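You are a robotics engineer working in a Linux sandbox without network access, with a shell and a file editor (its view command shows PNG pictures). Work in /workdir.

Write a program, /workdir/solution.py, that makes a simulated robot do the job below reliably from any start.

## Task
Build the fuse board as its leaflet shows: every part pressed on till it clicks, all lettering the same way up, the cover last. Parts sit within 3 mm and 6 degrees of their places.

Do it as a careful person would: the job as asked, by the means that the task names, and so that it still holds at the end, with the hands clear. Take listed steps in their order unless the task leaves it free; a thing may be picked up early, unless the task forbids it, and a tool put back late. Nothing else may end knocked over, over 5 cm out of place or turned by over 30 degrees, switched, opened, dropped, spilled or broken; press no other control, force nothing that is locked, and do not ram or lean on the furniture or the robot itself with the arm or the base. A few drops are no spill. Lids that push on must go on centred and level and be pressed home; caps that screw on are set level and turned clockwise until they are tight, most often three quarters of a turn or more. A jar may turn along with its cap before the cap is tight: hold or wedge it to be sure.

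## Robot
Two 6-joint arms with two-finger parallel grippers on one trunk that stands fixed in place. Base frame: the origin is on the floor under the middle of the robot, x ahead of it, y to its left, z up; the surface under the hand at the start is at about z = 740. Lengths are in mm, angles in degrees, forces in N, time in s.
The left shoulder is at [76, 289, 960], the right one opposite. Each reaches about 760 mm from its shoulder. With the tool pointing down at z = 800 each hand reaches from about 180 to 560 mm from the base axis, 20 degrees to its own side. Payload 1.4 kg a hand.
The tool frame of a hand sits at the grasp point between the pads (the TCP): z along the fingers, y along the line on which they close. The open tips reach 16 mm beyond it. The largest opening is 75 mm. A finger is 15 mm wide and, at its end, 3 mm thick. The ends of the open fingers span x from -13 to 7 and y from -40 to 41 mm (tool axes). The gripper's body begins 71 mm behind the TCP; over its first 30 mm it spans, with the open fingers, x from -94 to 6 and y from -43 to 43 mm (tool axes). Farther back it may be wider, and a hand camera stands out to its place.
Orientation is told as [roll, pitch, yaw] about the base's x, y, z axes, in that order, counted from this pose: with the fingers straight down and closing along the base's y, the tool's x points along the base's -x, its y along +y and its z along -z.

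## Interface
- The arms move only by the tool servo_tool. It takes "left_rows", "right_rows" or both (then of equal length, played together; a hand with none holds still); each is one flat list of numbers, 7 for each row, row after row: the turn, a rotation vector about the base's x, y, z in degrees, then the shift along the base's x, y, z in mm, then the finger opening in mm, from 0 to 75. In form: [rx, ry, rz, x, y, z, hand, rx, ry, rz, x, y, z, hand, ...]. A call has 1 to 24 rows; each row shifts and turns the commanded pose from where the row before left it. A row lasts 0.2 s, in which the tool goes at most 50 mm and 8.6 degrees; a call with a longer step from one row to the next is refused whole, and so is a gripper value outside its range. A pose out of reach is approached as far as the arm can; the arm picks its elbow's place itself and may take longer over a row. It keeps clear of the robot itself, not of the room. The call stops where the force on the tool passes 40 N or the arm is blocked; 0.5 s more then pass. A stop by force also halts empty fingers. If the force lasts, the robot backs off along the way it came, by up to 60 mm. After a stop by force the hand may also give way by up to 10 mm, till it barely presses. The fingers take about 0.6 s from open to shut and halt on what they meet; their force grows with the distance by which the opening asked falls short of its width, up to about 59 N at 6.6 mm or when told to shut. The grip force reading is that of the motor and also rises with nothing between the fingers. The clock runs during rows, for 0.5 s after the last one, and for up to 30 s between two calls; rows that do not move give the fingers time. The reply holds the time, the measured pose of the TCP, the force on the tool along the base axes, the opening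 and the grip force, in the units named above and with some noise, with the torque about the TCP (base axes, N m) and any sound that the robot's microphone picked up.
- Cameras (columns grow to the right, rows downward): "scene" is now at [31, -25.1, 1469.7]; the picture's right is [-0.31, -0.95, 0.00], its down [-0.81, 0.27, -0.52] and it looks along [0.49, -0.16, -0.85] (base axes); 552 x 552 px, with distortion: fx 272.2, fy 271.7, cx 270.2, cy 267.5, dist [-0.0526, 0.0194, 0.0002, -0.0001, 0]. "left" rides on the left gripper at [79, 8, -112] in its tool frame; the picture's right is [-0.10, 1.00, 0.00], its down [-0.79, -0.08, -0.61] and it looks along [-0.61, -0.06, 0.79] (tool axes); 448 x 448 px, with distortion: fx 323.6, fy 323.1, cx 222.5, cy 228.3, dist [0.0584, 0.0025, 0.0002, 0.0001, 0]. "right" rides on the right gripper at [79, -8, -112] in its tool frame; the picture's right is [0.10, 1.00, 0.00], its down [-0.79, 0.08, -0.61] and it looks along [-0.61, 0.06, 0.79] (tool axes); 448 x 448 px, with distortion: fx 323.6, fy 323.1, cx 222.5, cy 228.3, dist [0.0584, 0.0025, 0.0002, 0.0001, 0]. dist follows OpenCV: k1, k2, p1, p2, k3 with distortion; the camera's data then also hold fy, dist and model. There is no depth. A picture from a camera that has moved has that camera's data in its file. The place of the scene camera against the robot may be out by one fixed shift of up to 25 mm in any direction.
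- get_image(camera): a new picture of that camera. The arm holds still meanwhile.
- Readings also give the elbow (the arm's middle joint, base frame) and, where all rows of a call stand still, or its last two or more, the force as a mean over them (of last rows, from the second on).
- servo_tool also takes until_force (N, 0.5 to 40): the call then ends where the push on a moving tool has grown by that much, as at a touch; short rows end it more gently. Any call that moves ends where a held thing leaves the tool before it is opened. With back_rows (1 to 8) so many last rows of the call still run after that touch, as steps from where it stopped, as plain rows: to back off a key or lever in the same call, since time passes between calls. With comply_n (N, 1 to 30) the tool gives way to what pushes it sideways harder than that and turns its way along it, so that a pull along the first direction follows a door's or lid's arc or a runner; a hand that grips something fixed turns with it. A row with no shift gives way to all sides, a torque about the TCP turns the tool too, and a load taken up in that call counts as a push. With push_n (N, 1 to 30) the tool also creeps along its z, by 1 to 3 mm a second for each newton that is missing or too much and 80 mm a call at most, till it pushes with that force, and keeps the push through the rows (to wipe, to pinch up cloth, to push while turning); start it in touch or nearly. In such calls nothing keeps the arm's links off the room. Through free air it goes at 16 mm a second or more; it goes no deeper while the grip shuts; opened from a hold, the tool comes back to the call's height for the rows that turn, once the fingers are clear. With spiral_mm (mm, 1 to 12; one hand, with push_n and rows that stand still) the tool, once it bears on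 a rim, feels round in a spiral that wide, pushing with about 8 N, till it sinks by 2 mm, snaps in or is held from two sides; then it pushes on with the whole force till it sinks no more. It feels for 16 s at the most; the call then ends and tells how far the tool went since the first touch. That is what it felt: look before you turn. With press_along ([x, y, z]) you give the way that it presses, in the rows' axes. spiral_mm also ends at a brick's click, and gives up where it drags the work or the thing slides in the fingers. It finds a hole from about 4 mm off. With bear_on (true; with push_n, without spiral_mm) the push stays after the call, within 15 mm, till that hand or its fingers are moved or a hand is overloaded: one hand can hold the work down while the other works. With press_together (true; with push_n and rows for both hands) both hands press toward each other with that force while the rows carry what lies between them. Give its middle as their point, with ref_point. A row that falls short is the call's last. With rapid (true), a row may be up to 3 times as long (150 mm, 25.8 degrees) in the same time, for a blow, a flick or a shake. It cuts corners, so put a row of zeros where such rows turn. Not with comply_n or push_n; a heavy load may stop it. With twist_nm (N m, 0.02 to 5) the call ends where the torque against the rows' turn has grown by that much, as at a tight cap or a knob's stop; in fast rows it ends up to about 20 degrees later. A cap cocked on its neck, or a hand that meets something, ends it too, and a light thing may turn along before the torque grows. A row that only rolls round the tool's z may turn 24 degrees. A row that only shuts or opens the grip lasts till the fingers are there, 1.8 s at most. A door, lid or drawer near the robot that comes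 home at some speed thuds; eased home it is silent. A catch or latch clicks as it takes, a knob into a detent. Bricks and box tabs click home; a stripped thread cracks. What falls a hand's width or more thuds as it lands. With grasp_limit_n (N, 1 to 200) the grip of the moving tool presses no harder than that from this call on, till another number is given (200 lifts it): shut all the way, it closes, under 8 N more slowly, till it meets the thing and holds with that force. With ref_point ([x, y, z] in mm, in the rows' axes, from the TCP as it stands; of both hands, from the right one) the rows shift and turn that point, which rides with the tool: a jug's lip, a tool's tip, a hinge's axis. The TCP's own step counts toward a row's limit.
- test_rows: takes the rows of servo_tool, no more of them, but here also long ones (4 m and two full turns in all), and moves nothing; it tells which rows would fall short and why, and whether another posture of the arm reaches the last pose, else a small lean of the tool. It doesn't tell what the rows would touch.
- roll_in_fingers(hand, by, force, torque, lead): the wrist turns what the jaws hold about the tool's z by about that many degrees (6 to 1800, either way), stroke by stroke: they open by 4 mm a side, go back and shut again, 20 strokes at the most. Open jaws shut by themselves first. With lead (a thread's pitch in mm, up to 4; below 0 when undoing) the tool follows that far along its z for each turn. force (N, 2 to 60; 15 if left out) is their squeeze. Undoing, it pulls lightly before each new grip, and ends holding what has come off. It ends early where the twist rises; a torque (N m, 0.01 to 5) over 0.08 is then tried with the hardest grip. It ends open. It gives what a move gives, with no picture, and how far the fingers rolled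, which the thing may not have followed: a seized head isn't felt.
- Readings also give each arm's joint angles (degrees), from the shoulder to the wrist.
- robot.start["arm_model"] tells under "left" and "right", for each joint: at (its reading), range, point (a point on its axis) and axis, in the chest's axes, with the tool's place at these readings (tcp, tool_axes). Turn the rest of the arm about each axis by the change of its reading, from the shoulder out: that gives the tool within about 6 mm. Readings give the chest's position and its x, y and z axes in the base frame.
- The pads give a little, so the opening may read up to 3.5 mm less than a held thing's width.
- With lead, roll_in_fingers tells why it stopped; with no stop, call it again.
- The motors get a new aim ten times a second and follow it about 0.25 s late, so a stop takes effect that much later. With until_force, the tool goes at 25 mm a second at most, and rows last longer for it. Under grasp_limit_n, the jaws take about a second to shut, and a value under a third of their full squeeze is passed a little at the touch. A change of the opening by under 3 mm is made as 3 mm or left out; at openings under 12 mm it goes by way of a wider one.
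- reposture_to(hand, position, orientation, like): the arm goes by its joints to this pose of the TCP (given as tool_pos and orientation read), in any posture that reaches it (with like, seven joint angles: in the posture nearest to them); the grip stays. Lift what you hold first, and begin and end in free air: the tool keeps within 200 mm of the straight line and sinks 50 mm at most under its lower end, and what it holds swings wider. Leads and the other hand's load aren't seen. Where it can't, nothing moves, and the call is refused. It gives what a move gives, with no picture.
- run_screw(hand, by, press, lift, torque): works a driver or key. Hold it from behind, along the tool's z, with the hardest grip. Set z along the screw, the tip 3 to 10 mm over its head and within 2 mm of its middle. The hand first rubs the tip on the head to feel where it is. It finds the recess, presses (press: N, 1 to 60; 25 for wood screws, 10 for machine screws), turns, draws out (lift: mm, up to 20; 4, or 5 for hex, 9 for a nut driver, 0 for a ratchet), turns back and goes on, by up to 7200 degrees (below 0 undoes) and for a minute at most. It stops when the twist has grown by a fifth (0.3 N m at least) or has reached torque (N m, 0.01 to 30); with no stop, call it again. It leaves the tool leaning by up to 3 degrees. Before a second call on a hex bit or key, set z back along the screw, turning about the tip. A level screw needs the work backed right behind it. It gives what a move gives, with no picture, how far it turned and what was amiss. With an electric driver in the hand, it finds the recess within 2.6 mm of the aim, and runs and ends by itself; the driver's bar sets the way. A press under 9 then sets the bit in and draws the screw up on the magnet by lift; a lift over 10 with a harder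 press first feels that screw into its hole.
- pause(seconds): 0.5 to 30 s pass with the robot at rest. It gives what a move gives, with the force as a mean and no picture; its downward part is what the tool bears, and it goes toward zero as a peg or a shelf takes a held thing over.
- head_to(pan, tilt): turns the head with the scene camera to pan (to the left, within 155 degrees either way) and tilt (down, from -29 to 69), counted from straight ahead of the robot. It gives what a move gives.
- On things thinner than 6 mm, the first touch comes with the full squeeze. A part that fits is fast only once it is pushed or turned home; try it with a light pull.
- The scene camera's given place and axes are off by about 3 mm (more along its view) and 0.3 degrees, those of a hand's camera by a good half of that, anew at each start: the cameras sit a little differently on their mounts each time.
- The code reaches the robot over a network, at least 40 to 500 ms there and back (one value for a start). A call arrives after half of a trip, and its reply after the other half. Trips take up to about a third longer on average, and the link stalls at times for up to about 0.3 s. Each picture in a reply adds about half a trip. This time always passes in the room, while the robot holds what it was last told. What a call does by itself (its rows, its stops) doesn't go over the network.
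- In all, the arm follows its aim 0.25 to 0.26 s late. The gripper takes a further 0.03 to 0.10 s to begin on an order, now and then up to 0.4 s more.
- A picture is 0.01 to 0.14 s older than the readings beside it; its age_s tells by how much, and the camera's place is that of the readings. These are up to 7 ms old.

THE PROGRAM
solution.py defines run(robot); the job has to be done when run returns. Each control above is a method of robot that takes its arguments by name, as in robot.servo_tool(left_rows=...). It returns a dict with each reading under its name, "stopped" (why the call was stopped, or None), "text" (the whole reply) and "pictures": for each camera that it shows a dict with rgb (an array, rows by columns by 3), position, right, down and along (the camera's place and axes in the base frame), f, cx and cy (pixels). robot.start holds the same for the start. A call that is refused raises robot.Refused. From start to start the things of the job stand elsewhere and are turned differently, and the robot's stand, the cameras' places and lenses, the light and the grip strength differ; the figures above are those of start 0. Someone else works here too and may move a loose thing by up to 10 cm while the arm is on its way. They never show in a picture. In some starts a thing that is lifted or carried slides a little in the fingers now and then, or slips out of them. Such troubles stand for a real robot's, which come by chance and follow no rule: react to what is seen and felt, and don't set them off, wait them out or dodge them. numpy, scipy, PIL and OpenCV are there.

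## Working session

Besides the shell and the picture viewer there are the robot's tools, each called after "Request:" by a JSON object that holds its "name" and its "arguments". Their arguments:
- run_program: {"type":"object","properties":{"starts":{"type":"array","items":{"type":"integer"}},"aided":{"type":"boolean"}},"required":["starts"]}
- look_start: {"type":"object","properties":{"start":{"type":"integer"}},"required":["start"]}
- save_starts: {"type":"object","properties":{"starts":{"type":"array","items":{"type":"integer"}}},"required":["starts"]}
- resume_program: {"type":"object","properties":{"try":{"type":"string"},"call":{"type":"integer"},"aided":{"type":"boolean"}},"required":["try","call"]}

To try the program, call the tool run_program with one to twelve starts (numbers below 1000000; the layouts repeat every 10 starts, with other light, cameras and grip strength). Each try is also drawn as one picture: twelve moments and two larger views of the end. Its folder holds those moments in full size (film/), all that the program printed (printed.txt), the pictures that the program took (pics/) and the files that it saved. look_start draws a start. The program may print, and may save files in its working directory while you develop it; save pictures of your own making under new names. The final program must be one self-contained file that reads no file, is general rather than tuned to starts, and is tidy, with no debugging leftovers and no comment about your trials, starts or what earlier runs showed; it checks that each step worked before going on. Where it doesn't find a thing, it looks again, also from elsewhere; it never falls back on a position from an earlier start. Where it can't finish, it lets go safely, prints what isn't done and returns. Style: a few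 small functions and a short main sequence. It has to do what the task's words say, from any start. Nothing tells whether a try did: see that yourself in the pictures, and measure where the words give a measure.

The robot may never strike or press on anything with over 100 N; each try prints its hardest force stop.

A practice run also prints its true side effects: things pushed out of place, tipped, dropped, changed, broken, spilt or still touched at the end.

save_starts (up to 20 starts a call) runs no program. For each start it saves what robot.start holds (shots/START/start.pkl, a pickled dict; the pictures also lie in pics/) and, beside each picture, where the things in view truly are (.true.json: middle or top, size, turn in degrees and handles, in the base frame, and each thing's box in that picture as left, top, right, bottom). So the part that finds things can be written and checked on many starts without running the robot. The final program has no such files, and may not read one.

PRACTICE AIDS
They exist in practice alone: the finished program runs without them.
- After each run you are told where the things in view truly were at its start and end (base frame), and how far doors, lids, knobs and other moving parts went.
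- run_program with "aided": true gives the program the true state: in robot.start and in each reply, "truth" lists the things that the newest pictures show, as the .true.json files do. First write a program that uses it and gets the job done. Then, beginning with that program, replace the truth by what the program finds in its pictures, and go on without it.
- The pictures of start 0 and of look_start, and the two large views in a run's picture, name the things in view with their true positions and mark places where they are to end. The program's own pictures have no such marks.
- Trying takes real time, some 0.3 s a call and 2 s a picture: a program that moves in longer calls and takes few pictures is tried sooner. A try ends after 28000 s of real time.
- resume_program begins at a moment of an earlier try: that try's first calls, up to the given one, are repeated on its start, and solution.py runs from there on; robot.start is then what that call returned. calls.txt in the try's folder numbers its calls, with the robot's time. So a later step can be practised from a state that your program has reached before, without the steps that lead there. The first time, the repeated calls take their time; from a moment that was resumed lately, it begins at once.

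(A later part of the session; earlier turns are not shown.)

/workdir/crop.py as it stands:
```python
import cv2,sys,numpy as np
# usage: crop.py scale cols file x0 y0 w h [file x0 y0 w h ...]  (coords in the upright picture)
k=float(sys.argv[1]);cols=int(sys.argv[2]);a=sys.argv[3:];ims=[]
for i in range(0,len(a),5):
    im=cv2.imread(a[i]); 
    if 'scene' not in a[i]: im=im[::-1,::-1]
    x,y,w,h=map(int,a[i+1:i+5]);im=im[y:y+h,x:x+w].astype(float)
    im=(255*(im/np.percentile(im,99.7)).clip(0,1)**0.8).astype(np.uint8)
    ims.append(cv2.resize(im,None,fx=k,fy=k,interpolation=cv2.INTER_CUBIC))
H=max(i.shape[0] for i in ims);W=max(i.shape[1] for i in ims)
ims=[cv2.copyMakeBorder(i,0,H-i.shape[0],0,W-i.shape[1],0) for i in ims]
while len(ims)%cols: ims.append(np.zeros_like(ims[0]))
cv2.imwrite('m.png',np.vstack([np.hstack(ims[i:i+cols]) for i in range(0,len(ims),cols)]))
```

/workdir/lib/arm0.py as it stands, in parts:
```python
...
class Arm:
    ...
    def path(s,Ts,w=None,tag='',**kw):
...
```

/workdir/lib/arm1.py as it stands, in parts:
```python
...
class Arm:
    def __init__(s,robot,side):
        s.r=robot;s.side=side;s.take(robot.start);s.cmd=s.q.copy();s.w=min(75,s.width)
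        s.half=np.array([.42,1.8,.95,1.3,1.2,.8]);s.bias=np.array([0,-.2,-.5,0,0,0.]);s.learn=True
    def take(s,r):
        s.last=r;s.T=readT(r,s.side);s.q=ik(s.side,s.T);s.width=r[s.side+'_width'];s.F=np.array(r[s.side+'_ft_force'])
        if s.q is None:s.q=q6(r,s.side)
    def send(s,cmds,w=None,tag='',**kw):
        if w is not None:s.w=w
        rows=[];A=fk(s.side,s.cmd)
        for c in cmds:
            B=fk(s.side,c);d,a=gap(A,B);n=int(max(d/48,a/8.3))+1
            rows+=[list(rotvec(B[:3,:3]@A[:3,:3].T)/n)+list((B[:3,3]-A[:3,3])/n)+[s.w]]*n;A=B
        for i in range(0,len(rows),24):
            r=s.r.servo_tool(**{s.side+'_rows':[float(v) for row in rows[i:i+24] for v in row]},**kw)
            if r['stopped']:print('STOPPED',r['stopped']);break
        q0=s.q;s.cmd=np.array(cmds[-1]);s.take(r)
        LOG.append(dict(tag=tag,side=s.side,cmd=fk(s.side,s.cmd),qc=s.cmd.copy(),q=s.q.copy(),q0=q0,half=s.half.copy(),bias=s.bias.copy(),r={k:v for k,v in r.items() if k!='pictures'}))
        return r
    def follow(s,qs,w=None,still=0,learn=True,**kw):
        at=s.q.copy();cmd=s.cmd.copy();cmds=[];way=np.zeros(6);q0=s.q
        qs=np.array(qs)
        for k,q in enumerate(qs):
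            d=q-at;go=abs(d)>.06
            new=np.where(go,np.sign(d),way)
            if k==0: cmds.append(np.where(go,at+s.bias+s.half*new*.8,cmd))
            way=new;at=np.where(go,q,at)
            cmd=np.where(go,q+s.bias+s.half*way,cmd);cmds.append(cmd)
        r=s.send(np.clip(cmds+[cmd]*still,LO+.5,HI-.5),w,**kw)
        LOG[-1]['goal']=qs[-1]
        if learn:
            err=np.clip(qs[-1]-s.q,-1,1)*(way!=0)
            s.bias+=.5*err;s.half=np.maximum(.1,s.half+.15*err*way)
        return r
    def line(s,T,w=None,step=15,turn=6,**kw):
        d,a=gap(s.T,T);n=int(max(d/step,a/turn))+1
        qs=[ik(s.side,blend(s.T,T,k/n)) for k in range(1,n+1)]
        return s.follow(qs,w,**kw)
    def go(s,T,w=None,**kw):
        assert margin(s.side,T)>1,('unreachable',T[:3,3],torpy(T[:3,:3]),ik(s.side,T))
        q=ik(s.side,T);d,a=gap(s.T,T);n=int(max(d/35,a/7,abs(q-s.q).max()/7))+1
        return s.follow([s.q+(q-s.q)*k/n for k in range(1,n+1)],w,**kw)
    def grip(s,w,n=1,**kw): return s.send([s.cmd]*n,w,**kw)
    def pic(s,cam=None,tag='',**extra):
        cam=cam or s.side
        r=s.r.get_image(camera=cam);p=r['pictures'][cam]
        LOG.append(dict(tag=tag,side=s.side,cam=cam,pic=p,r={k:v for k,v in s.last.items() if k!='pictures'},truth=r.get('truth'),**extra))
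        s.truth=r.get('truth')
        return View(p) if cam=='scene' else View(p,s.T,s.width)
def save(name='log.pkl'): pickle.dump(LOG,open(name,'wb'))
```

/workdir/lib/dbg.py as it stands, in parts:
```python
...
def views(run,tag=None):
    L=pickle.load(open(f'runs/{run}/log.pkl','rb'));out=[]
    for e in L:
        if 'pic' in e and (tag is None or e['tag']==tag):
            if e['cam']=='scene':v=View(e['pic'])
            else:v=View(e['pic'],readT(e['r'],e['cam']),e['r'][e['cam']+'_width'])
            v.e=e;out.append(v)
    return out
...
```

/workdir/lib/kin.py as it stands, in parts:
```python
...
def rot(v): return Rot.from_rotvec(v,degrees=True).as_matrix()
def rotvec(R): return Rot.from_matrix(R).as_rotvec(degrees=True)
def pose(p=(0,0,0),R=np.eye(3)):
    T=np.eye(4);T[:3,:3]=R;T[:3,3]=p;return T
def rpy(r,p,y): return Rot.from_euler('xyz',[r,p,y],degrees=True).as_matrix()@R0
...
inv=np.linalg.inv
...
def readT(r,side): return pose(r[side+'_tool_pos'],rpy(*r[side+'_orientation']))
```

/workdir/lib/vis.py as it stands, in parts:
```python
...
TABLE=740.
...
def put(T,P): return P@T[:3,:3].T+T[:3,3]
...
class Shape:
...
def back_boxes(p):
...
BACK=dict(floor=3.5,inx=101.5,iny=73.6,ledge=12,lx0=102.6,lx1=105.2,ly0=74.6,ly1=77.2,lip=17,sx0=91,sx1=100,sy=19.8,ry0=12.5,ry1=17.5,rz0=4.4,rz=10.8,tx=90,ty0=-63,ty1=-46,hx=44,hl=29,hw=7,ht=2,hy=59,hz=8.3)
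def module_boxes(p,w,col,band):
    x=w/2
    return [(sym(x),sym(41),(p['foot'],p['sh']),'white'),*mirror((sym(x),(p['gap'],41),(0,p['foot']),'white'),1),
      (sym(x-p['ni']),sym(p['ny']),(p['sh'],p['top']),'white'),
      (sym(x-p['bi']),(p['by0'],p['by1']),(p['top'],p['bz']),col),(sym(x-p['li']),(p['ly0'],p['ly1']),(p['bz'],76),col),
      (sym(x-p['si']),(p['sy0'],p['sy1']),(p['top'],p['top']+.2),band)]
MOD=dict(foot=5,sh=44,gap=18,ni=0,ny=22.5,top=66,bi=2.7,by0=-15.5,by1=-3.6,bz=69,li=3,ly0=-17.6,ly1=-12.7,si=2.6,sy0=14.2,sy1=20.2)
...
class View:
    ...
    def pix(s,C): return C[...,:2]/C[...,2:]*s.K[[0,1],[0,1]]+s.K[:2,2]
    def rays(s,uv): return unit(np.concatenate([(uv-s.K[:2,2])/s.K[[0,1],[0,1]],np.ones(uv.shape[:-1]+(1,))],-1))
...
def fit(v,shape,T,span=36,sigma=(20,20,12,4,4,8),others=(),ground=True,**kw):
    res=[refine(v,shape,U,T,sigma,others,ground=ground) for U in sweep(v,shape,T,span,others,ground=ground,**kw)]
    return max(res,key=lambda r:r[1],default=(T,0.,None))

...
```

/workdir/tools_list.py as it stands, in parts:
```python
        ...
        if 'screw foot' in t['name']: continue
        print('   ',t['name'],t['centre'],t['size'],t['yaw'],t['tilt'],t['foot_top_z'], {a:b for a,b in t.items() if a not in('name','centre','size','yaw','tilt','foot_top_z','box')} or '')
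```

View /workdir/m.png

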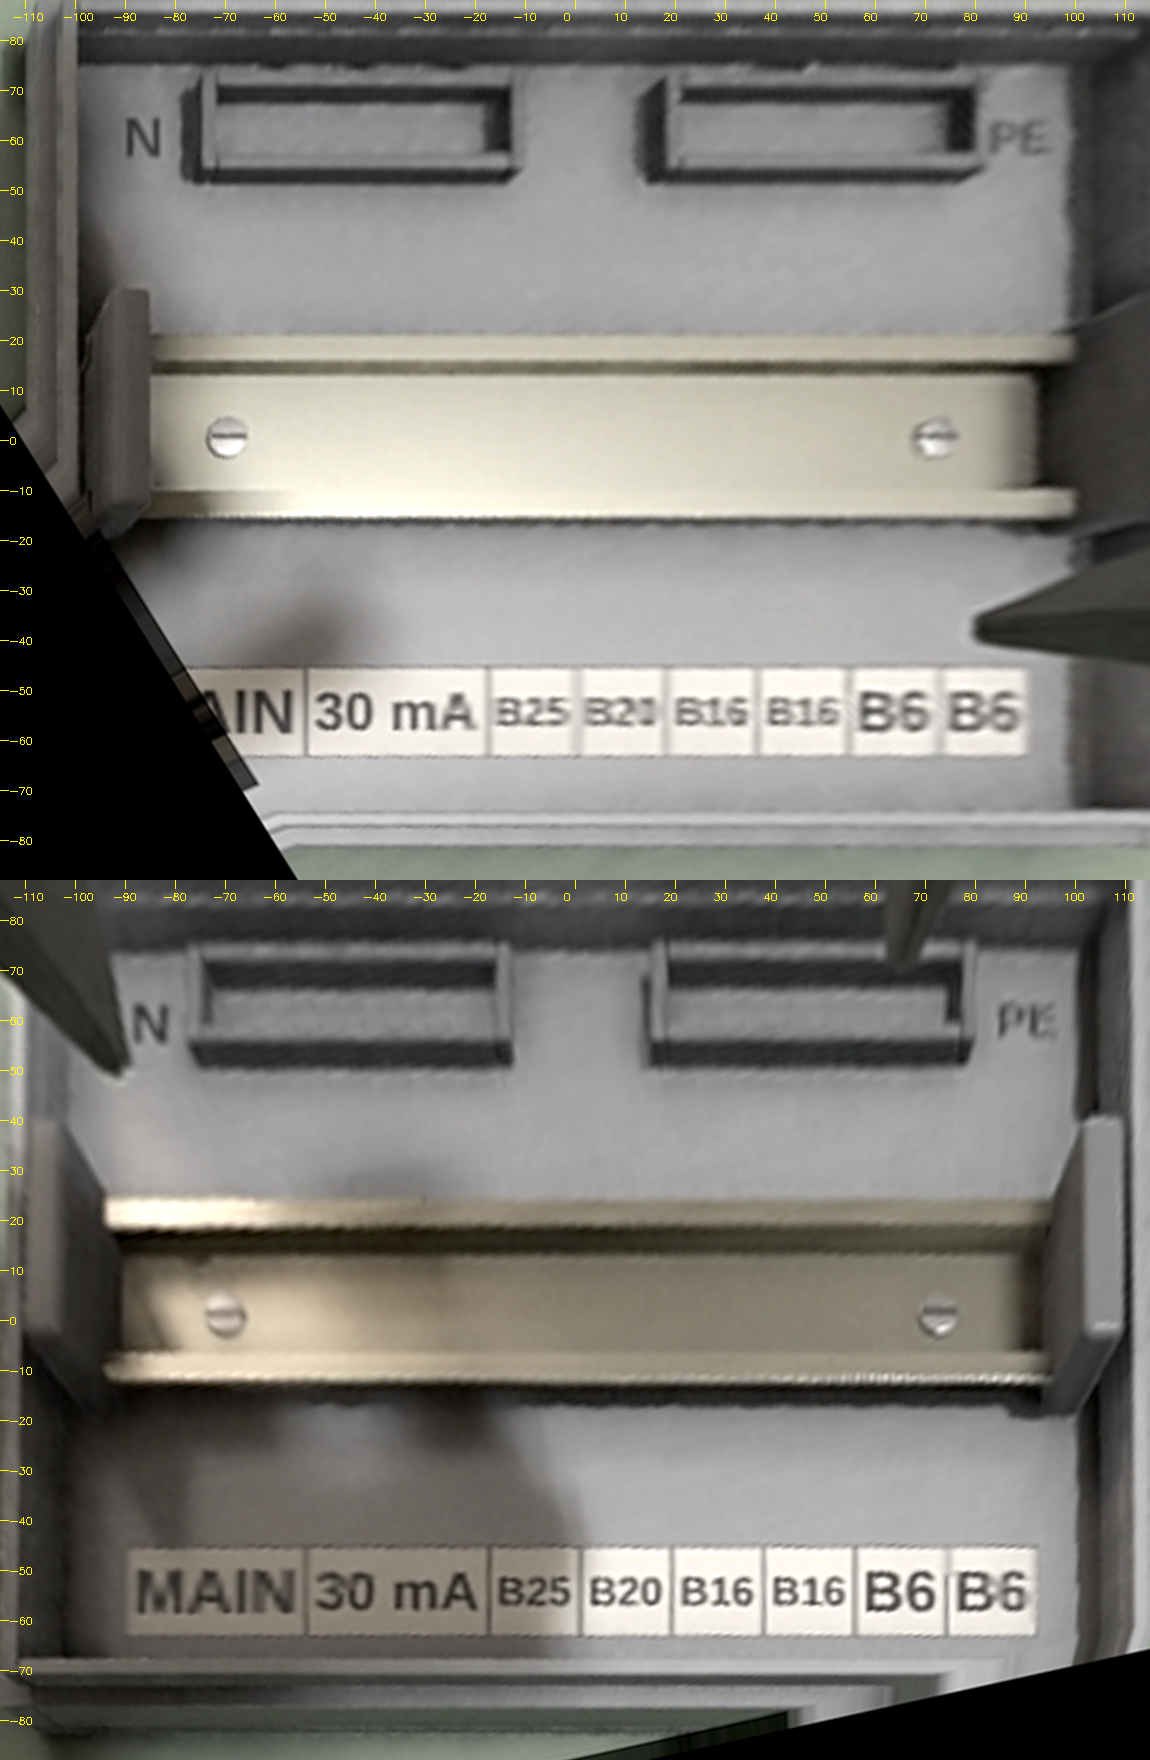

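```bash
cd /workdir; python3 - <<'E'
import re
s=open('lib/arm1.py').read()
s=s.replace("""        q0=s.q;s.cmd=np.array(cmds[-1]);s.take(r)
""","""        q0=s.q;s.cmd=np.array(cmds[-1]);s.take(r)
        if 'now the measured' in r['text']:s.cmd=s.q.copy()
""")
s=s.replace("        if learn:\n","        if learn and not r['stopped']:\n")
s=s.replace("s.half=np.array([.42,1.8,.95,1.3,1.2,.8]);s.bias=np.array([0,-.2,-.5,0,0,0.])","s.half=np.array([.3,1.7,1.05,1.25,1.1,.9]);s.bias=np.array([.05,-.4,-.2,-.1,0,0.])")
open('lib/arm1.py','w').write(s)
E
cat > lib/exp.py <<'E'
from arm1 import *
from vis import *
np.set_printoptions(precision=2,suppress=True,linewidth=170)
def flat(x,y,yaw): return pose((x,y,TABLE),rot((0,0,yaw)))
def up(T,h): return pose((0,0,h))@T
def show(n,T): print(n,T[:3,3],rotvec(T[:3,:3]))
def extra(r): return [l for l in r['text'].split('\n') if not l.startswith(('left_','right_','chest','head','time','left joints','right joints'))]
def true(r,name,near):
    c=[o for o in (r.get('truth') or []) if name in o['name']]
    return min(c,key=lambda o:np.hypot(o['centre'][0]-near[0],o['centre'][1]-near[1])) if c else None
def trel(A,name):
    r=A.r.get_image(camera=A.side)
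    b=true(r,'back',(0,0));o=true(r,name,A.T[:3,3])
    return put(inv(flat(*b['centre'][:2],b['yaw'])),np.array(o['centre'])),o['yaw']-b['yaw'],o['tilt'],o['foot_top_z'],b['centre'],b['yaw'],b['tilt']
def keep(A,**kw): pickle.dump(dict(cmd=A.cmd,half=A.half,bias=A.bias,w=A.w,**kw),open('/workdir/state.pkl','wb'))
def again(A):
    d=pickle.load(open('/workdir/state.pkl','rb'));A.cmd,A.half,A.bias,A.w=d['cmd'],d['half'],d['bias'],d['w'];return d
E
cat > solution.py <<'E'
import sys;sys.path.insert(0,'/workdir/lib')
from exp import *
def run(robot):
  try:
    L=Arm(robot,'left');R=Arm(robot,'right')
    L.go(pose([250,420,1000],rpy(0,0,30)))
    back=Shape(back_boxes(BACK),4);sh=Shape(module_boxes(MOD,17.6,'black','black'),2)
    B=flat(369,-137,-93);P=flat(352,43,-53)
    G=pose((0,0,66),rpy(0,0,180))
    R.go(up(P@G,90),w=62)
    for h in (45,25):
        v=R.pic(tag='part');P,sc,_=fit(v,sh,P,span=30 if h==45 else 10)
        R.line(up(P@G,h),step=10)
    v=R.pic(tag='part');P,sc,_=fit(v,sh,P,span=10)
    R.line(P@G,step=8)
    r=R.grip(0)
    R.line(up(R.T,90))
    v=R.pic(tag='held');T,sc,_=fit(v,sh,R.T@inv(G),span=12,sigma=(5,5,5,5,5,5));H=inv(R.T)@T;print('held',sc);show('H',G@H)
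    S=pose((27,0,5.8))
    B=pose((366.5,-143,735.4),rot((-1.4,-.3,-96.3)))
    R.go(up(B@S@inv(H),80));R.line(up(B@S@inv(H),25))
    for h in (15,8,8):
        t=trel(R,'black');print(t)
        d=np.array([27,0,5.8+38+h])-t[0]
        c=put(R.T@H,np.array([0,0,38.]))
        U=pose(c+B[:3,:3]@d,B[:3,:3])@pose((0,0,-38))
        R.line(U@inv(H),step=5)
    print(trel(R,'black'));R.pic(tag='over')
    keep(R,H=H,B=B)
    R.line(up(R.T,-8),step=4);print(trel(R,'black'),R.F,R.cmd-R.q)
    for k in range(3):
        r=R.send([R.cmd]*12,push_n=30,tag='push');print(extra(r),R.T[:3,3],R.F,R.cmd-R.q);print(trel(R,'black'))
    r=R.grip(0,3);print(extra(r),R.T[:3,3],R.F,R.cmd-R.q);R.pic(tag='end')
  finally: save()
E
```

```text
(no output)
```

Request:
{"name": "run_program", "arguments": {"starts": [4], "aided": true}}

```text
start 4: the program ran to its end; ended at 46 s after 31 calls; force stops 0; side effects: wf breaker3 is still touched; picture: runs/010_start4/film.png
truly, at the start (base frame, mm): fuse board back middle [369.0, -137.0, 752.0], turned -93.0 degrees; blue neutral bar middle [230.0, 25.0, 746.0], turned -180.0 degrees; green earth bar middle [481.0, -299.0, 746.0], turned -58.0 degrees; main isolator middle [476.0, -404.0, 758.0], turned -93.0 degrees; fault current breaker middle [518.0, -143.0, 758.0], turned 12.0 degrees; yellow lever breaker middle [274.0, 121.0, 778.0], turned -91.0 degrees; blue lever breaker middle [494.0, 99.0, 778.0], turned -89.0 degrees; black lever breaker middle [480.0, 58.0, 778.0], turned -79.0 degrees; black lever breaker middle [352.0, 43.0, 778.0], turned -53.0 degrees; green lever breaker middle [467.0, 153.0, 778.0], turned -66.0 degrees; green lever breaker middle [345.0, 186.0, 778.0], turned -91.0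 degrees; fuse board cover middle [301.0, -424.0, 771.0], turned -82.0 degrees; screw foot middle [305.0, 410.0, 766.0], turned -90.0 degrees; screw foot middle [305.0, 330.0, 766.0], turned -90.0 degrees; screw foot middle [385.0, 410.0, 766.0], turned -90.0 degrees; thick pine block middle [345.0, 370.0, 753.0], turned -90.0 degrees
truly, at the end (base frame, mm): fuse board back middle [369.0, -137.0, 752.0], turned -93.0 degrees; blue neutral bar middle [230.0, 25.0, 746.0], turned -180.0 degrees; green earth bar middle [481.0, -299.0, 746.0], turned -58.0 degrees; main isolator middle [476.0, -404.0, 758.0], turned -93.0 degrees; fault current breaker middle [518.0, -143.0, 758.0], turned 12.0 degrees; yellow lever breaker middle [274.0, 121.0, 778.0], turned -91.0 degrees; blue lever breaker middle [494.0, 99.0, 778.0], turned -89.0 degrees; black lever breaker middle [480.0, 58.0, 778.0], turned -79.0 degrees; black lever breaker middle [369.0, -162.0, 789.0], turned -92.0 degrees; green lever breaker middle [467.0, 153.0, 778.0], turned -66.0 degrees; green lever breaker middle [345.0, 186.0, 778.0], turned -91.0 degrees; fuse board cover middle [301.0, -424.0, 771.0], turned -82.0 degrees; screw foot middle [305.0, 410.0, 766.0], turned -90.0 degrees; screw foot middle [305.0, 330.0, 766.0], turned -90.0 degrees; screw foot middle [385.0, 410.0, 766.0], turned -90.0 degrees; thick pine block middle [345.0, 370.0, 753.0], turned -90.0 degrees
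held 0.6960758486503684
H [0.67 0.48 2.59] [0.29 0.06 0.29]
(array([29.12, -1.48, 63.  ]), 0.0, 0, [764.0, 841.0], [369.0, -137.0, 752.0], -93.0, 0)
(array([27.07, -0.58, 58.  ]), 0.0, 0, [759.0, 836.0], [369.0, -137.0, 752.0], -93.0, 0)
(array([28.07, -0.53, 51.  ]), 0.0, 0, [753.0, 829.0], [369.0, -137.0, 752.0], -93.0, 0)
(array([25.96,  1.36, 51.  ]), 0.0, 0, [753.0, 829.0], [369.0, -137.0, 752.0], -93.0, 0)
(array([25.96,  1.36, 49.  ]), 0.0, 0, [750.0, 827.0], [369.0, -137.0, 752.0], -93.0, 0) [2.2 0.1 5.2] [ 0.5   1.67  0.77 -1.65  1.03  1.11]
[] [ 366.  -166.8  809.4] [-1.2  1.  29.2] [ 0.18  1.37  0.58 -1.35  0.3   0.79]
(array([25.96,  1.36, 49.  ]), 0.0, 1, [750.0, 828.0], [369.0, -137.0, 752.0], -93.0, 0)
[] [ 365.9 -167.   808.3] [-2.3  0.9 31.1] [ 0.13  1.16  0.57 -1.25  0.14  0.73]
(array([25.96,  1.36, 49.  ]), 1.0, 1, [750.0, 828.0], [369.0, -137.0, 752.0], -93.0, 0)
[] [ 365.7 -167.   808. ] [-2.1  0.1 30.2] [ 0.07  1.1   0.57 -1.25  0.06  0.68]
(array([24.97,  1.31, 49.  ]), 1.0, 1, [750.0, 828.0], [369.0, -137.0, 752.0], -93.0, 0)
[] [ 365.7 -167.   808. ] [-2.9  0.  29.6] [ 0.07  1.11  0.55 -1.24  0.06  0.77]
```

```bash
cd /workdir; cat runs/010_start4/calls.txt | tail -16; cat > solution.py <<'E'
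import sys;sys.path.insert(0,'/workdir/lib')
from exp import *
def run(robot):
  try:
    R=Arm(robot,'right');d=again(R)
    R.line(up(R.T,-8),step=4);print(trel(R,'black'),R.F,R.cmd-R.q)
    r=R.send([R.cmd]*3,push_n=25,spiral_mm=3,tag='push');print(extra(r),R.T[:3,3],R.F,R.cmd-R.q);print(trel(R,'black'))
    R.pic(tag='end')
    r=R.send([R.cmd]*12,push_n=30,tag='push');print(extra(r),R.T[:3,3],R.F,R.cmd-R.q);print(trel(R,'black'))
    r=R.grip(0,3);print(extra(r),R.T[:3,3],R.F,R.cmd-R.q);R.pic(tag='end')
  finally: save()
E
```

```text
16 25.7 s get_image
17 27.3 s servo_tool
18 27.6 s get_image
19 29.0 s servo_tool
20 29.4 s get_image
21 29.8 s get_image
22 31.6 s servo_tool
23 32.0 s get_image
24 35.4 s servo_tool
25 35.8 s get_image
26 39.2 s servo_tool
27 39.5 s get_image
28 42.9 s servo_tool
29 43.3 s get_image
30 44.9 s servo_tool
31 45.3 s get_image
```

Request:
{"name": "resume_program", "arguments": {"try": "010_start4", "call": 21, "aided": true}}

```text
start 4: the program ran to its end; ended at 56 s after 9 calls; force stops 0; side effects: wf breaker3 is still touched; picture: runs/011_start4/film.png
truly, at the start (base frame, mm): fuse board back middle [369.0, -137.0, 752.0], turned -93.0 degrees; blue neutral bar middle [230.0, 25.0, 746.0], turned -180.0 degrees; green earth bar middle [481.0, -299.0, 746.0], turned -58.0 degrees; main isolator middle [476.0, -404.0, 758.0], turned -93.0 degrees; fault current breaker middle [518.0, -143.0, 758.0], turned 12.0 degrees; yellow lever breaker middle [274.0, 121.0, 778.0], turned -91.0 degrees; blue lever breaker middle [494.0, 99.0, 778.0], turned -89.0 degrees; black lever breaker middle [480.0, 58.0, 778.0], turned -79.0 degrees; black lever breaker middle [352.0, 43.0, 778.0], turned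 -53.0 degrees; green lever breaker middle [467.0, 153.0, 778.0], turned -66.0 degrees; green lever breaker middle [345.0, 186.0, 778.0], turned -91.0 degrees; fuse board cover middle [301.0, -424.0, 771.0], turned -82.0 degrees; screw foot middle [305.0, 410.0, 766.0], turned -90.0 degrees; screw foot middle [305.0, 330.0, 766.0], turned -90.0 degrees; screw foot middle [385.0, 410.0, 766.0], turned -90.0 degrees; thick pine block middle [345.0, 370.0, 753.0], turned -90.0 degrees
truly, at the end (base frame, mm): fuse board back middle [369.0, -137.0, 752.0], turned -93.0 degrees; blue neutral bar middle [230.0, 25.0, 746.0], turned -180.0 degrees; green earth bar middle [481.0, -299.0, 746.0], turned -58.0 degrees; main isolator middle [476.0, -404.0, 758.0], turned -93.0 degrees; fault current breaker middle [518.0, -143.0, 758.0], turned 12.0 degrees; yellow lever breaker middle [274.0, 121.0, 778.0], turned -91.0 degrees; blue lever breaker middle [494.0, 99.0, 778.0], turned -89.0 degrees; black lever breaker middle [480.0, 58.0, 778.0], turned -79.0 degrees; black lever breaker middle [369.0, -163.0, 789.0], turned -93.0 degrees; green lever breaker middle [467.0, 153.0, 778.0], turned -66.0 degrees; green lever breaker middle [345.0, 186.0, 778.0], turned -91.0 degrees; fuse board cover middle [301.0, -424.0, 771.0], turned -82.0 degrees; screw foot middle [305.0, 410.0, 766.0], turned -90.0 degrees; screw foot middle [305.0, 330.0, 766.0], turned -90.0 degrees; screw foot middle [385.0, 410.0, 766.0], turned -90.0 degrees; thick pine block middle [345.0, 370.0, 753.0], turned -90.0 degrees
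(array([25.96,  1.36, 49.  ]), 0.0, 0, [750.0, 827.0], [369.0, -137.0, 752.0], -93.0, 0) [ 2.2 -0.4  5.9] [ 0.48  1.62  0.85 -1.68  1.03  1.09]
['the right tool went since the first touch: [0.1, 0.3, 0.0]'] [ 367.6 -167.5  810.9] [ 4.2  3.8 11.6] [ 0.55  1.08  1.48 -2.21  0.49  0.35]
(array([25.96,  1.36, 49.  ]), 0.0, 1, [750.0, 827.0], [369.0, -137.0, 752.0], -93.0, 0)
[] [ 366.3 -168.2  809.3] [-0.6  2.4 28.8] [ 0.54  1.04  1.09 -1.92  0.47  0.34]
(array([25.96,  1.36, 49.  ]), 0.0, 1, [750.0, 827.0], [369.0, -137.0, 752.0], -93.0, 0)
[] [ 366.3 -168.2  809.3] [-1.4  2.4 29.4] [ 0.54  1.04  1.09 -1.92  0.47  0.34]
```

```bash
cd /workdir; ls runs/011_start4/pics; python3 crop.py 4 1 runs/011_start4/pics/$(ls runs/011_start4/pics | grep right.png | tail -1) 120 200 230 160; cat > solution.py <<'E'
import sys;sys.path.insert(0,'/workdir/lib')
from exp import *
def run(robot):
  try:
    R=Arm(robot,'right');d=again(R);B=d['B']
    T=R.T.copy()
    for dy,dz in ((-1,0),(-1,-4),(-1,-8),(-1,-11),(-1,-14),(-1,-17)):
        R.line(pose(B[:3,:3]@(1,dy,dz))@T,step=4,learn=False);print(dy,dz,put(inv(pose(T[:3,3],B[:3,:3])),R.T[:3,3]),trel(R,'black')[:4],R.F,extra(R.last))
    for k in range(2):
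        r=R.send([R.cmd]*12,push_n=30,tag='push');print(extra(r),R.T[:3,3],R.F,R.cmd-R.q);print(trel(R,'black'))
    r=R.grip(0,3);print(extra(r),R.T[:3,3],R.F,R.cmd-R.q);R.pic(tag='end')
  finally: save()
E
```

```text
026_right.json
026_right.png
029_right.json
029_right.png
032_right.json
032_right.png
033_right.json
033_right.png
035_right.json
035_right.png
038_right.json
038_right.png
```

View /workdir/m.png

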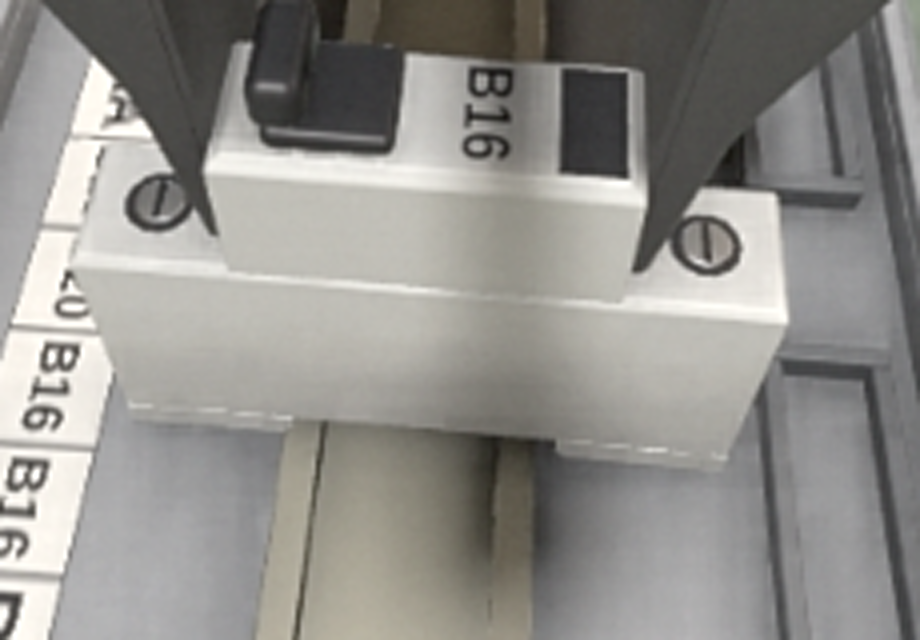

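Request:
{"name": "resume_program", "arguments": {"try": "010_start4", "call": 21, "aided": true}}

```text
start 4: the program ran to its end; ended at 52 s after 18 calls; force stops 0; side effects: wf breaker3 is still touched; picture: runs/012_start4/film.png
truly, at the start (base frame, mm): fuse board back middle [369.0, -137.0, 752.0], turned -93.0 degrees; blue neutral bar middle [230.0, 25.0, 746.0], turned -180.0 degrees; green earth bar middle [481.0, -299.0, 746.0], turned -58.0 degrees; main isolator middle [476.0, -404.0, 758.0], turned -93.0 degrees; fault current breaker middle [518.0, -143.0, 758.0], turned 12.0 degrees; yellow lever breaker middle [274.0, 121.0, 778.0], turned -91.0 degrees; blue lever breaker middle [494.0, 99.0, 778.0], turned -89.0 degrees; black lever breaker middle [480.0, 58.0, 778.0], turned -79.0 degrees; black lever breaker middle [352.0, 43.0, 778.0], turned -53.0 degrees; green lever breaker middle [467.0, 153.0, 778.0], turned -66.0 degrees; green lever breaker middle [345.0, 186.0, 778.0], turned -91.0 degrees; fuse board cover middle [301.0, -424.0, 771.0], turned -82.0 degrees; screw foot middle [305.0, 410.0, 766.0], turned -90.0 degrees; screw foot middle [305.0, 330.0, 766.0], turned -90.0 degrees; screw foot middle [385.0, 410.0, 766.0], turned -90.0 degrees; thick pine block middle [345.0, 370.0, 753.0], turned -90.0 degrees
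truly, at the end (base frame, mm): fuse board back middle [369.0, -137.0, 752.0], turned -92.0 degrees; blue neutral bar middle [230.0, 25.0, 746.0], turned -180.0 degrees; green earth bar middle [481.0, -299.0, 746.0], turned -58.0 degrees; main isolator middle [476.0, -404.0, 758.0], turned -93.0 degrees; fault current breaker middle [518.0, -143.0, 758.0], turned 12.0 degrees; yellow lever breaker middle [274.0, 121.0, 778.0], turned -91.0 degrees; blue lever breaker middle [494.0, 99.0, 778.0], turned -89.0 degrees; black lever breaker middle [480.0, 58.0, 778.0], turned -79.0 degrees; black lever breaker middle [367.0, -164.0, 783.0], turned -93.0 degrees; green lever breaker middle [467.0, 153.0, 778.0], turned -66.0 degrees; green lever breaker middle [345.0, 186.0, 778.0], turned -91.0 degrees; fuse board cover middle [301.0, -424.0, 771.0], turned -82.0 degrees; screw foot middle [305.0, 410.0, 766.0], turned -90.0 degrees; screw foot middle [305.0, 330.0, 766.0], turned -90.0 degrees; screw foot middle [385.0, 410.0, 766.0], turned -90.0 degrees; thick pine block middle [345.0, 370.0, 753.0], turned -90.0 degrees
-1 0 [-0.56  1.28  4.83] (array([25.91,  2.36, 56.  ]), 0.0, 1, [757.0, 835.0]) [ 6.2  3.2 -2.2] []
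-1 -4 [ 0.35 -1.84 -2.83] (array([27.07, -0.58, 49.  ]), 1.0, 1, [751.0, 827.0]) [0.5 0.  1.9] []
-1 -8 [ 0.49  0.31 -4.51] (array([27.02,  0.41, 47.  ]), 0.0, 1, [749.0, 826.0]) [-3.8 -2.1  1.5] []
-1 -11 [-0.05  0.19 -7.3 ] (array([27.02, -0.06, 45.  ]), -1.0, 0, [746.0, 823.0]) [-6.3 -4.   2.6] []
-1 -14 [ 1.79  0.8  -7.33] (array([27.02, -0.06, 45.  ]), 0.0, 0, [746.0, 823.0]) [-1.8  0.2  6.4] []
-1 -17 [-0.25 -0.83 -7.71] (array([27.02, -0.06, 45.  ]), -1.0, 1, [746.0, 823.0]) [ 1.6 -0.8  8.9] []
['heard: snap'] [ 363.4 -166.8  803.3] [-2.7 -1.5 30.1] [ 0.32  1.73  0.89 -2.14 -0.78  0.47]
(array([27.05, -1.06, 43.  ]), -1.0, 1, [745.0, 822.0], [369.0, -137.0, 752.0], -92.0, 0)
[] [ 363.4 -166.9  803.2] [-1.8 -2.1 30.3] [ 0.34  1.73  0.87 -2.12 -0.78  0.48]
(array([27.05, -1.06, 43.  ]), -1.0, 1, [745.0, 822.0], [369.0, -137.0, 752.0], -92.0, 0)
[] [ 363.4 -166.9  803.2] [-1.3 -0.7 30.7] [ 0.34  1.73  0.87 -2.12 -0.78  0.48]
```

```bash
cd /workdir; cat > solution.py <<'E'
import sys;sys.path.insert(0,'/workdir/lib')
from exp import *
def run(robot):
  try:
    L=Arm(robot,'left');R=Arm(robot,'right')
    L.go(pose([250,420,1000],rpy(0,0,30)))
    T=pose([420,-150,860],rpy(0,0,60))
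    R.go(T)
    for k in range(6): R.send([R.cmd],tag='creep')
    r=robot.pause(seconds=10);R.send([R.cmd],tag='creep')
    q0=ik('right',T)
    for j,amp in enumerate((1.2,3,2.4,3,3,3)):
        e=np.eye(6)[j]
        R.send([q0+e*amp*1.5]*2,tag='pre');R.send([q0+e*amp*1.5]*2,tag='pre')
        seq=list(np.linspace(amp*1.5,-amp,16))+list(np.linspace(-amp,amp*1.5,16))[1:]
        for k,a in enumerate(seq):
            R.send([q0+e*a],tag='j%d'%j)
            if k%2==0 or j==0: R.pic(tag='j%d'%j,a=a)
        R.send([q0]*2,tag='post')
  finally: save()
E
```

```text
(no output)
```

Request:
{"name": "run_program", "arguments": {"starts": [4], "aided": true}}

```text
start 4: the program ran to its end; ended at 299 s after 325 calls; force stops 0; side effects: none; picture: runs/013_start4/film.png
truly, at the start (base frame, mm): fuse board back middle [369.0, -137.0, 752.0], turned -93.0 degrees; blue neutral bar middle [230.0, 25.0, 746.0], turned -180.0 degrees; green earth bar middle [481.0, -299.0, 746.0], turned -58.0 degrees; main isolator middle [476.0, -404.0, 758.0], turned -93.0 degrees; fault current breaker middle [518.0, -143.0, 758.0], turned 12.0 degrees; yellow lever breaker middle [274.0, 121.0, 778.0], turned -91.0 degrees; blue lever breaker middle [494.0, 99.0, 778.0], turned -89.0 degrees; black lever breaker middle [480.0, 58.0, 778.0], turned -79.0 degrees; black lever breaker middle [352.0, 43.0, 778.0], turned -53.0 degrees; green lever breaker middle [467.0, 153.0, 778.0], turned -66.0 degrees; green lever breaker middle [345.0, 186.0, 778.0], turned -91.0 degrees; fuse board cover middle [301.0, -424.0, 771.0], turned -82.0 degrees; screw foot middle [305.0, 410.0, 766.0], turned -90.0 degrees; screw foot middle [305.0, 330.0, 766.0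], turned -90.0 degrees; screw foot middle [385.0, 410.0, 766.0], turned -90.0 degrees; thick pine block middle [345.0, 370.0, 753.0], turned -90.0 degrees
truly, at the end (base frame, mm): fuse board back middle [369.0, -137.0, 752.0], turned -93.0 degrees; blue neutral bar middle [230.0, 25.0, 746.0], turned -180.0 degrees; green earth bar middle [481.0, -299.0, 746.0], turned -58.0 degrees; fault current breaker middle [518.0, -143.0, 758.0], turned 12.0 degrees; yellow lever breaker middle [274.0, 121.0, 778.0], turned -91.0 degrees; blue lever breaker middle [494.0, 99.0, 778.0], turned -89.0 degrees; black lever breaker middle [480.0, 58.0, 778.0], turned -79.0 degrees; black lever breaker middle [352.0, 43.0, 778.0], turned -53.0 degrees; green lever breaker middle [467.0, 153.0, 778.0], turned -66.0 degrees; green lever breaker middle [345.0, 186.0, 778.0], turned -91.0 degrees; fuse board cover middle [301.0, -424.0, 771.0], turned -82.0 degrees; screw foot middle [305.0, 410.0, 766.0], turned -90.0 degrees; fuse board leaflet middle [682.0, -112.0, 873.0], turned -94.0 degrees; screw foot middle [305.0, 330.0, 766.0], turned -90.0 degrees; screw foot middle [385.0, 410.0, 766.0], turned -90.0 degrees; thick pine block middle [345.0, 370.0, 753.0], turned -90.0 degrees
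```

```bash
cd /workdir; cat > t.py <<'E'
import sys;sys.path.insert(0,'lib')
from dbg import *
L=pickle.load(open('runs/013_start4/log.pkl','rb'))
for e in L:
    if e['tag']=='creep': print(e['r']['time'],e['qc']-e['q'],readT(e['r'],'right')[:3,3])
V=views('013_start4')
def motion(v0,v1,j):
    # true joint step from the image: features on the board floor / table plane
    g0=cv2.cvtColor(v0.rgb,cv2.COLOR_RGB2GRAY);g1=cv2.cvtColor(v1.rgb,cv2.COLOR_RGB2GRAY)
    m=cv2.erode(v0.free,np.ones((25,25),np.uint8));m[260:]=0
    p=cv2.goodFeaturesToTrack(g0,200,.01,6,mask=m)
    q,st,_=cv2.calcOpticalFlowPyrLK(g0,g1,p,None,winSize=(21,21),maxLevel=3)
    p=p[st[:,0]>0,0];q=q[st[:,0]>0,0]
    d=v0.rays(p)@v0.T[:3,:3].T;t=(743-v0.T[2,3])/d[:,2];P=v0.T[:3,3]+t[:,None]*d
    q0=ik('right',v0.tool);C=inv(v0.tool)@v0.T
    J=np.column_stack([(v0.pix(put(inv(fk('right',q0+.1*e)@C),P))-v0.pix(put(inv(fk('right',q0)@C),P))).ravel()/.1 for e in np.eye(6)])
    r=(q-p).ravel();dq=ik('right',v1.tool)-q0;dq[j]=0;r=r-J@dq
    w=np.ones(len(r))
    for _ in range(8):
        x=(w*J[:,j])@r/((w*J[:,j])@J[:,j]);w=1/(1+((r-J[:,j]*x)/.3)**2)
    return x
for j in range(6):
    E=[e for e in L if e['tag']=='j%d'%j and 'qc' in e];c0=E[0]['qc'][j];q0=E[0]['q'][j]
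    print('J',j+1)
    print(' cmd-q',np.array([e['qc'][j]-e['q'][j] for e in E]))
    print(' q    ',np.array([e['q'][j]-q0 for e in E]))
    vs=[v for v in V if v.e['tag']=='j%d'%j]
    tr=np.cumsum([0]+[motion(a,b,j) for a,b in zip(vs,vs[1:])]);rd=np.array([ik('right',v.tool)[j] for v in vs]);rd-=rd[0]
    print(' read ',rd);print(' true-read',tr-rd)
    print(' others',E[-1]['q']-E[0]['q'])
E
python3 t.py
```

```text
5.8 [ 0.11  1.49 -1.48 -1.19 -0.91 -1.14] [ 418.7 -148.   860.2]
6.8 [ 0.11  1.54 -1.53 -1.12 -0.85 -1.14] [ 418.8 -147.8  860.3]
7.9 [ 0.06  1.57 -1.58 -1.04 -0.93 -1.09] [ 418.9 -147.7  860.3]
8.9 [ 0.06  1.54 -1.53 -1.06 -0.93 -1.09] [ 419.  -147.6  860.3]
10.0 [ 0.05  1.51 -1.48 -1.08 -0.93 -1.1 ] [ 419.1 -147.5  860.3]
11.1 [ 0.06  1.5  -1.36 -1.19 -0.93 -1.09] [ 419.3 -147.5  860.7]
23.0 [-0.03  1.42 -1.27 -0.98 -0.91 -1.08] [ 420.1 -146.3  860.4]
J 1
 cmd-q [ 0.2   0.06 -0.01 -0.19 -0.3  -0.39 -0.52 -0.51 -0.69 -0.62 -0.53 -0.37 -0.48 -0.38 -0.46 -0.54 -0.33 -0.15 -0.01  0.06  0.21  0.39  0.53  0.55  0.54  0.53  0.58  0.46
  0.58  0.56  0.55]
 q     [ 0.   -0.06 -0.19 -0.21 -0.3  -0.41 -0.48 -0.69 -0.71 -0.98 -1.27 -1.62 -1.72 -2.02 -2.14 -2.26 -2.27 -2.25 -2.19 -2.06 -2.01 -1.99 -1.93 -1.75 -1.54 -1.33 -1.18 -0.86
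 -0.78 -0.56 -0.35]
 read  [ 0.   -0.06 -0.19 -0.21 -0.3  -0.41 -0.48 -0.69 -0.71 -0.98 -1.27 -1.62 -1.72 -2.02 -2.14 -2.26 -2.27 -2.25 -2.19 -2.06 -2.01 -1.99 -1.93 -1.75 -1.54 -1.33 -1.18 -0.86
 -0.78 -0.56 -0.35]
 true-read [ 0.    0.07  0.2   0.26  0.35  0.35  0.37  0.4   0.37  0.3   0.3   0.31  0.34  0.38  0.38  0.37  0.36  0.42  0.35  0.22  0.17  0.16  0.09  0.18  0.12  0.1   0.12  0.12
  0.09  0.13 -0.04]
 others [-0.35  0.06  0.13  0.04  0.03 -0.05]
J 2
 cmd-q [ 1.33  0.71  0.32 -0.25 -0.7  -1.19 -1.54 -2.02 -2.1  -2.15 -1.96 -1.76 -1.91 -1.83 -2.23 -2.08 -1.53 -1.02 -0.56 -0.05  0.51  0.98  1.41  1.5   1.63  1.48  1.19  1.61
  1.71  1.58  1.32]
 q     [ 0.    0.12  0.    0.07  0.02  0.01 -0.13 -0.16 -0.57 -1.02 -1.72 -2.42 -2.77 -3.35 -3.45 -4.09 -4.15 -4.16 -4.11 -4.12 -4.18 -4.15 -4.09 -3.68 -3.31 -2.66 -1.86 -1.79
 -1.38 -0.75  0.  ]
 read  [ 0.    0.    0.02 -0.13 -0.57 -1.72 -2.77 -3.45 -4.15 -4.11 -4.18 -4.09 -3.31 -1.86 -1.38  0.  ]
 true-read [ 0.    0.04 -0.02  0.1   0.06  2.65  2.69  2.73  2.75  2.69  2.68  2.57  2.68  2.66  2.72  2.61]
 others [-0.08  0.   -0.25  0.24 -0.    0.02]
J 3
 cmd-q [ 0.58  0.17 -0.05 -0.45 -0.82 -0.8  -0.9  -0.96 -0.77 -0.91 -1.19 -1.52 -1.14 -1.4  -1.66 -1.23 -0.86 -0.5  -0.03  0.18  0.57  0.61  0.55  0.69  0.59  0.8   0.3   0.3
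  0.32  0.62  0.68]
 q     [ 0.    0.01 -0.17 -0.17 -0.2  -0.62 -0.92 -1.26 -1.85 -2.11 -2.23 -2.3  -3.08 -3.22 -3.36 -4.19 -4.16 -4.12 -4.19 -4.   -3.99 -3.63 -3.17 -2.91 -2.41 -2.22 -1.32 -0.92
 -0.54 -0.44 -0.1 ]
 read  [ 0.   -0.17 -0.2  -0.92 -1.85 -2.23 -3.08 -3.36 -4.16 -4.19 -3.99 -3.17 -2.41 -1.32 -0.54 -0.1 ]
 true-read [ 0.    0.    0.03 -0.38  0.02  0.05  0.09  0.17  0.19  0.16  0.1   0.09  0.07  0.03  0.01 -0.08]
 others [-0.07 -0.44 -0.1  -0.04 -0.03  0.01]
J 4
 cmd-q [ 1.22  0.73  0.35 -0.11 -0.56 -0.7  -1.07 -0.95 -1.15 -0.83 -0.68 -1.03 -1.08 -1.19 -1.46 -1.15 -0.52 -0.05  0.39  0.81  0.89  1.07  1.28  1.21  1.14  0.97  0.89  0.76
  1.02  1.17  1.21]
 q     [ 0.   -0.01 -0.13 -0.17 -0.22 -0.58 -0.71 -1.33 -1.63 -2.45 -3.1  -3.25 -3.7  -4.09 -4.32 -5.13 -5.26 -5.23 -5.17 -5.09 -4.67 -4.35 -4.06 -3.49 -2.92 -2.25 -1.67 -1.04
 -0.8  -0.45  0.01]
 read  [ 0.   -0.13 -0.22 -0.71 -1.63 -3.1  -3.7  -4.32 -5.26 -5.17 -4.67 -4.06 -2.92 -1.67 -0.8   0.01]
 true-read [0.   0.15 0.2  0.31 0.07 0.49 0.54 0.58 0.58 0.54 0.55 0.35 0.39 0.41 0.23 0.18]
 others [ 0.02 -0.24 -0.91  0.01  0.07  0.07]
J 5
 cmd-q [ 1.17  0.65  0.28 -0.22 -0.63 -1.05 -1.41 -1.16 -1.3  -1.36 -1.   -1.36 -1.36 -1.06 -1.36 -1.42 -0.78 -0.28  0.14  0.5   1.    1.06  1.11  1.03  1.17  1.22  1.14  1.14
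  1.2   1.26  1.26]
 q     [ 0.    0.03 -0.11 -0.11 -0.19 -0.28 -0.42 -1.16 -1.53 -1.97 -2.83 -2.97 -3.47 -4.27 -4.47 -4.91 -5.05 -5.05 -4.96 -4.83 -4.83 -4.38 -3.94 -3.36 -2.99 -2.55 -1.97 -1.47
 -1.02 -0.58 -0.08]
 read  [ 0.   -0.11 -0.19 -0.42 -1.53 -2.83 -3.47 -4.47 -5.05 -4.96 -4.83 -3.94 -2.99 -1.97 -1.02 -0.08]
 true-read [ 0.    0.09  0.34  0.26  0.24  0.6   0.57  0.51  0.61 -0.55 -0.67 -0.5  -0.49 -0.69 -0.81 -0.79]
 others [-0.   -0.35  0.01 -0.69 -0.08 -0.03]
J 6
 cmd-q [ 0.9   0.4  -0.02 -0.55 -0.88 -1.16 -0.85 -1.24 -0.98 -0.88 -1.11 -0.87 -0.77 -1.09 -0.96 -0.85 -0.26  0.16  0.59  1.02  1.04  1.01  0.93  1.19  1.29  1.26  1.12  1.02
  0.91  0.95  1.22]
 q     [ 0.   -0.01 -0.08 -0.06 -0.23 -0.45 -1.25 -1.37 -2.12 -2.73 -2.99 -3.74 -4.33 -4.52 -5.15 -5.75 -5.84 -5.77 -5.69 -5.63 -5.15 -4.61 -4.04 -3.8  -3.39 -2.86 -2.22 -1.62
 -1.02 -0.56 -0.32]
 read  [ 0.   -0.08 -0.23 -1.25 -2.12 -2.99 -4.33 -5.15 -5.84 -5.69 -5.15 -4.04 -3.39 -2.22 -1.02 -0.32]
 true-read [ 0.    0.1  -0.07  0.11  0.11  0.19  0.09  0.02  0.13  0.03  0.17  0.19  0.17  0.14 -0.92 -1.13]
 others [-0.02 -0.23  0.14 -0.17 -0.15 -0.32]
```

```bash
cd /workdir; ls runs/008_start12/pics runs/008_start7/pics | head -30; python3 - <<'E'
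import cv2,numpy as np
ims=[cv2.imread(f'shots/{s}/pics/000_scene.png') for s in (0,1,3,15,17,19)]
ims=[cv2.resize(i[40:460,20:540],None,fx=1.25,fy=1.25,interpolation=cv2.INTER_CUBIC) for i in ims]
cv2.imwrite('m.png',np.vstack([np.hstack(ims[i:i+2]) for i in (0,2,4)]))
E
```

```text
runs/008_start12/pics:
000_left.json
000_left.png
000_right.json
000_right.png
000_scene.json
000_scene.png

runs/008_start7/pics:
000_left.json
000_left.png
000_right.json
000_right.png
000_scene.json
000_scene.png
```

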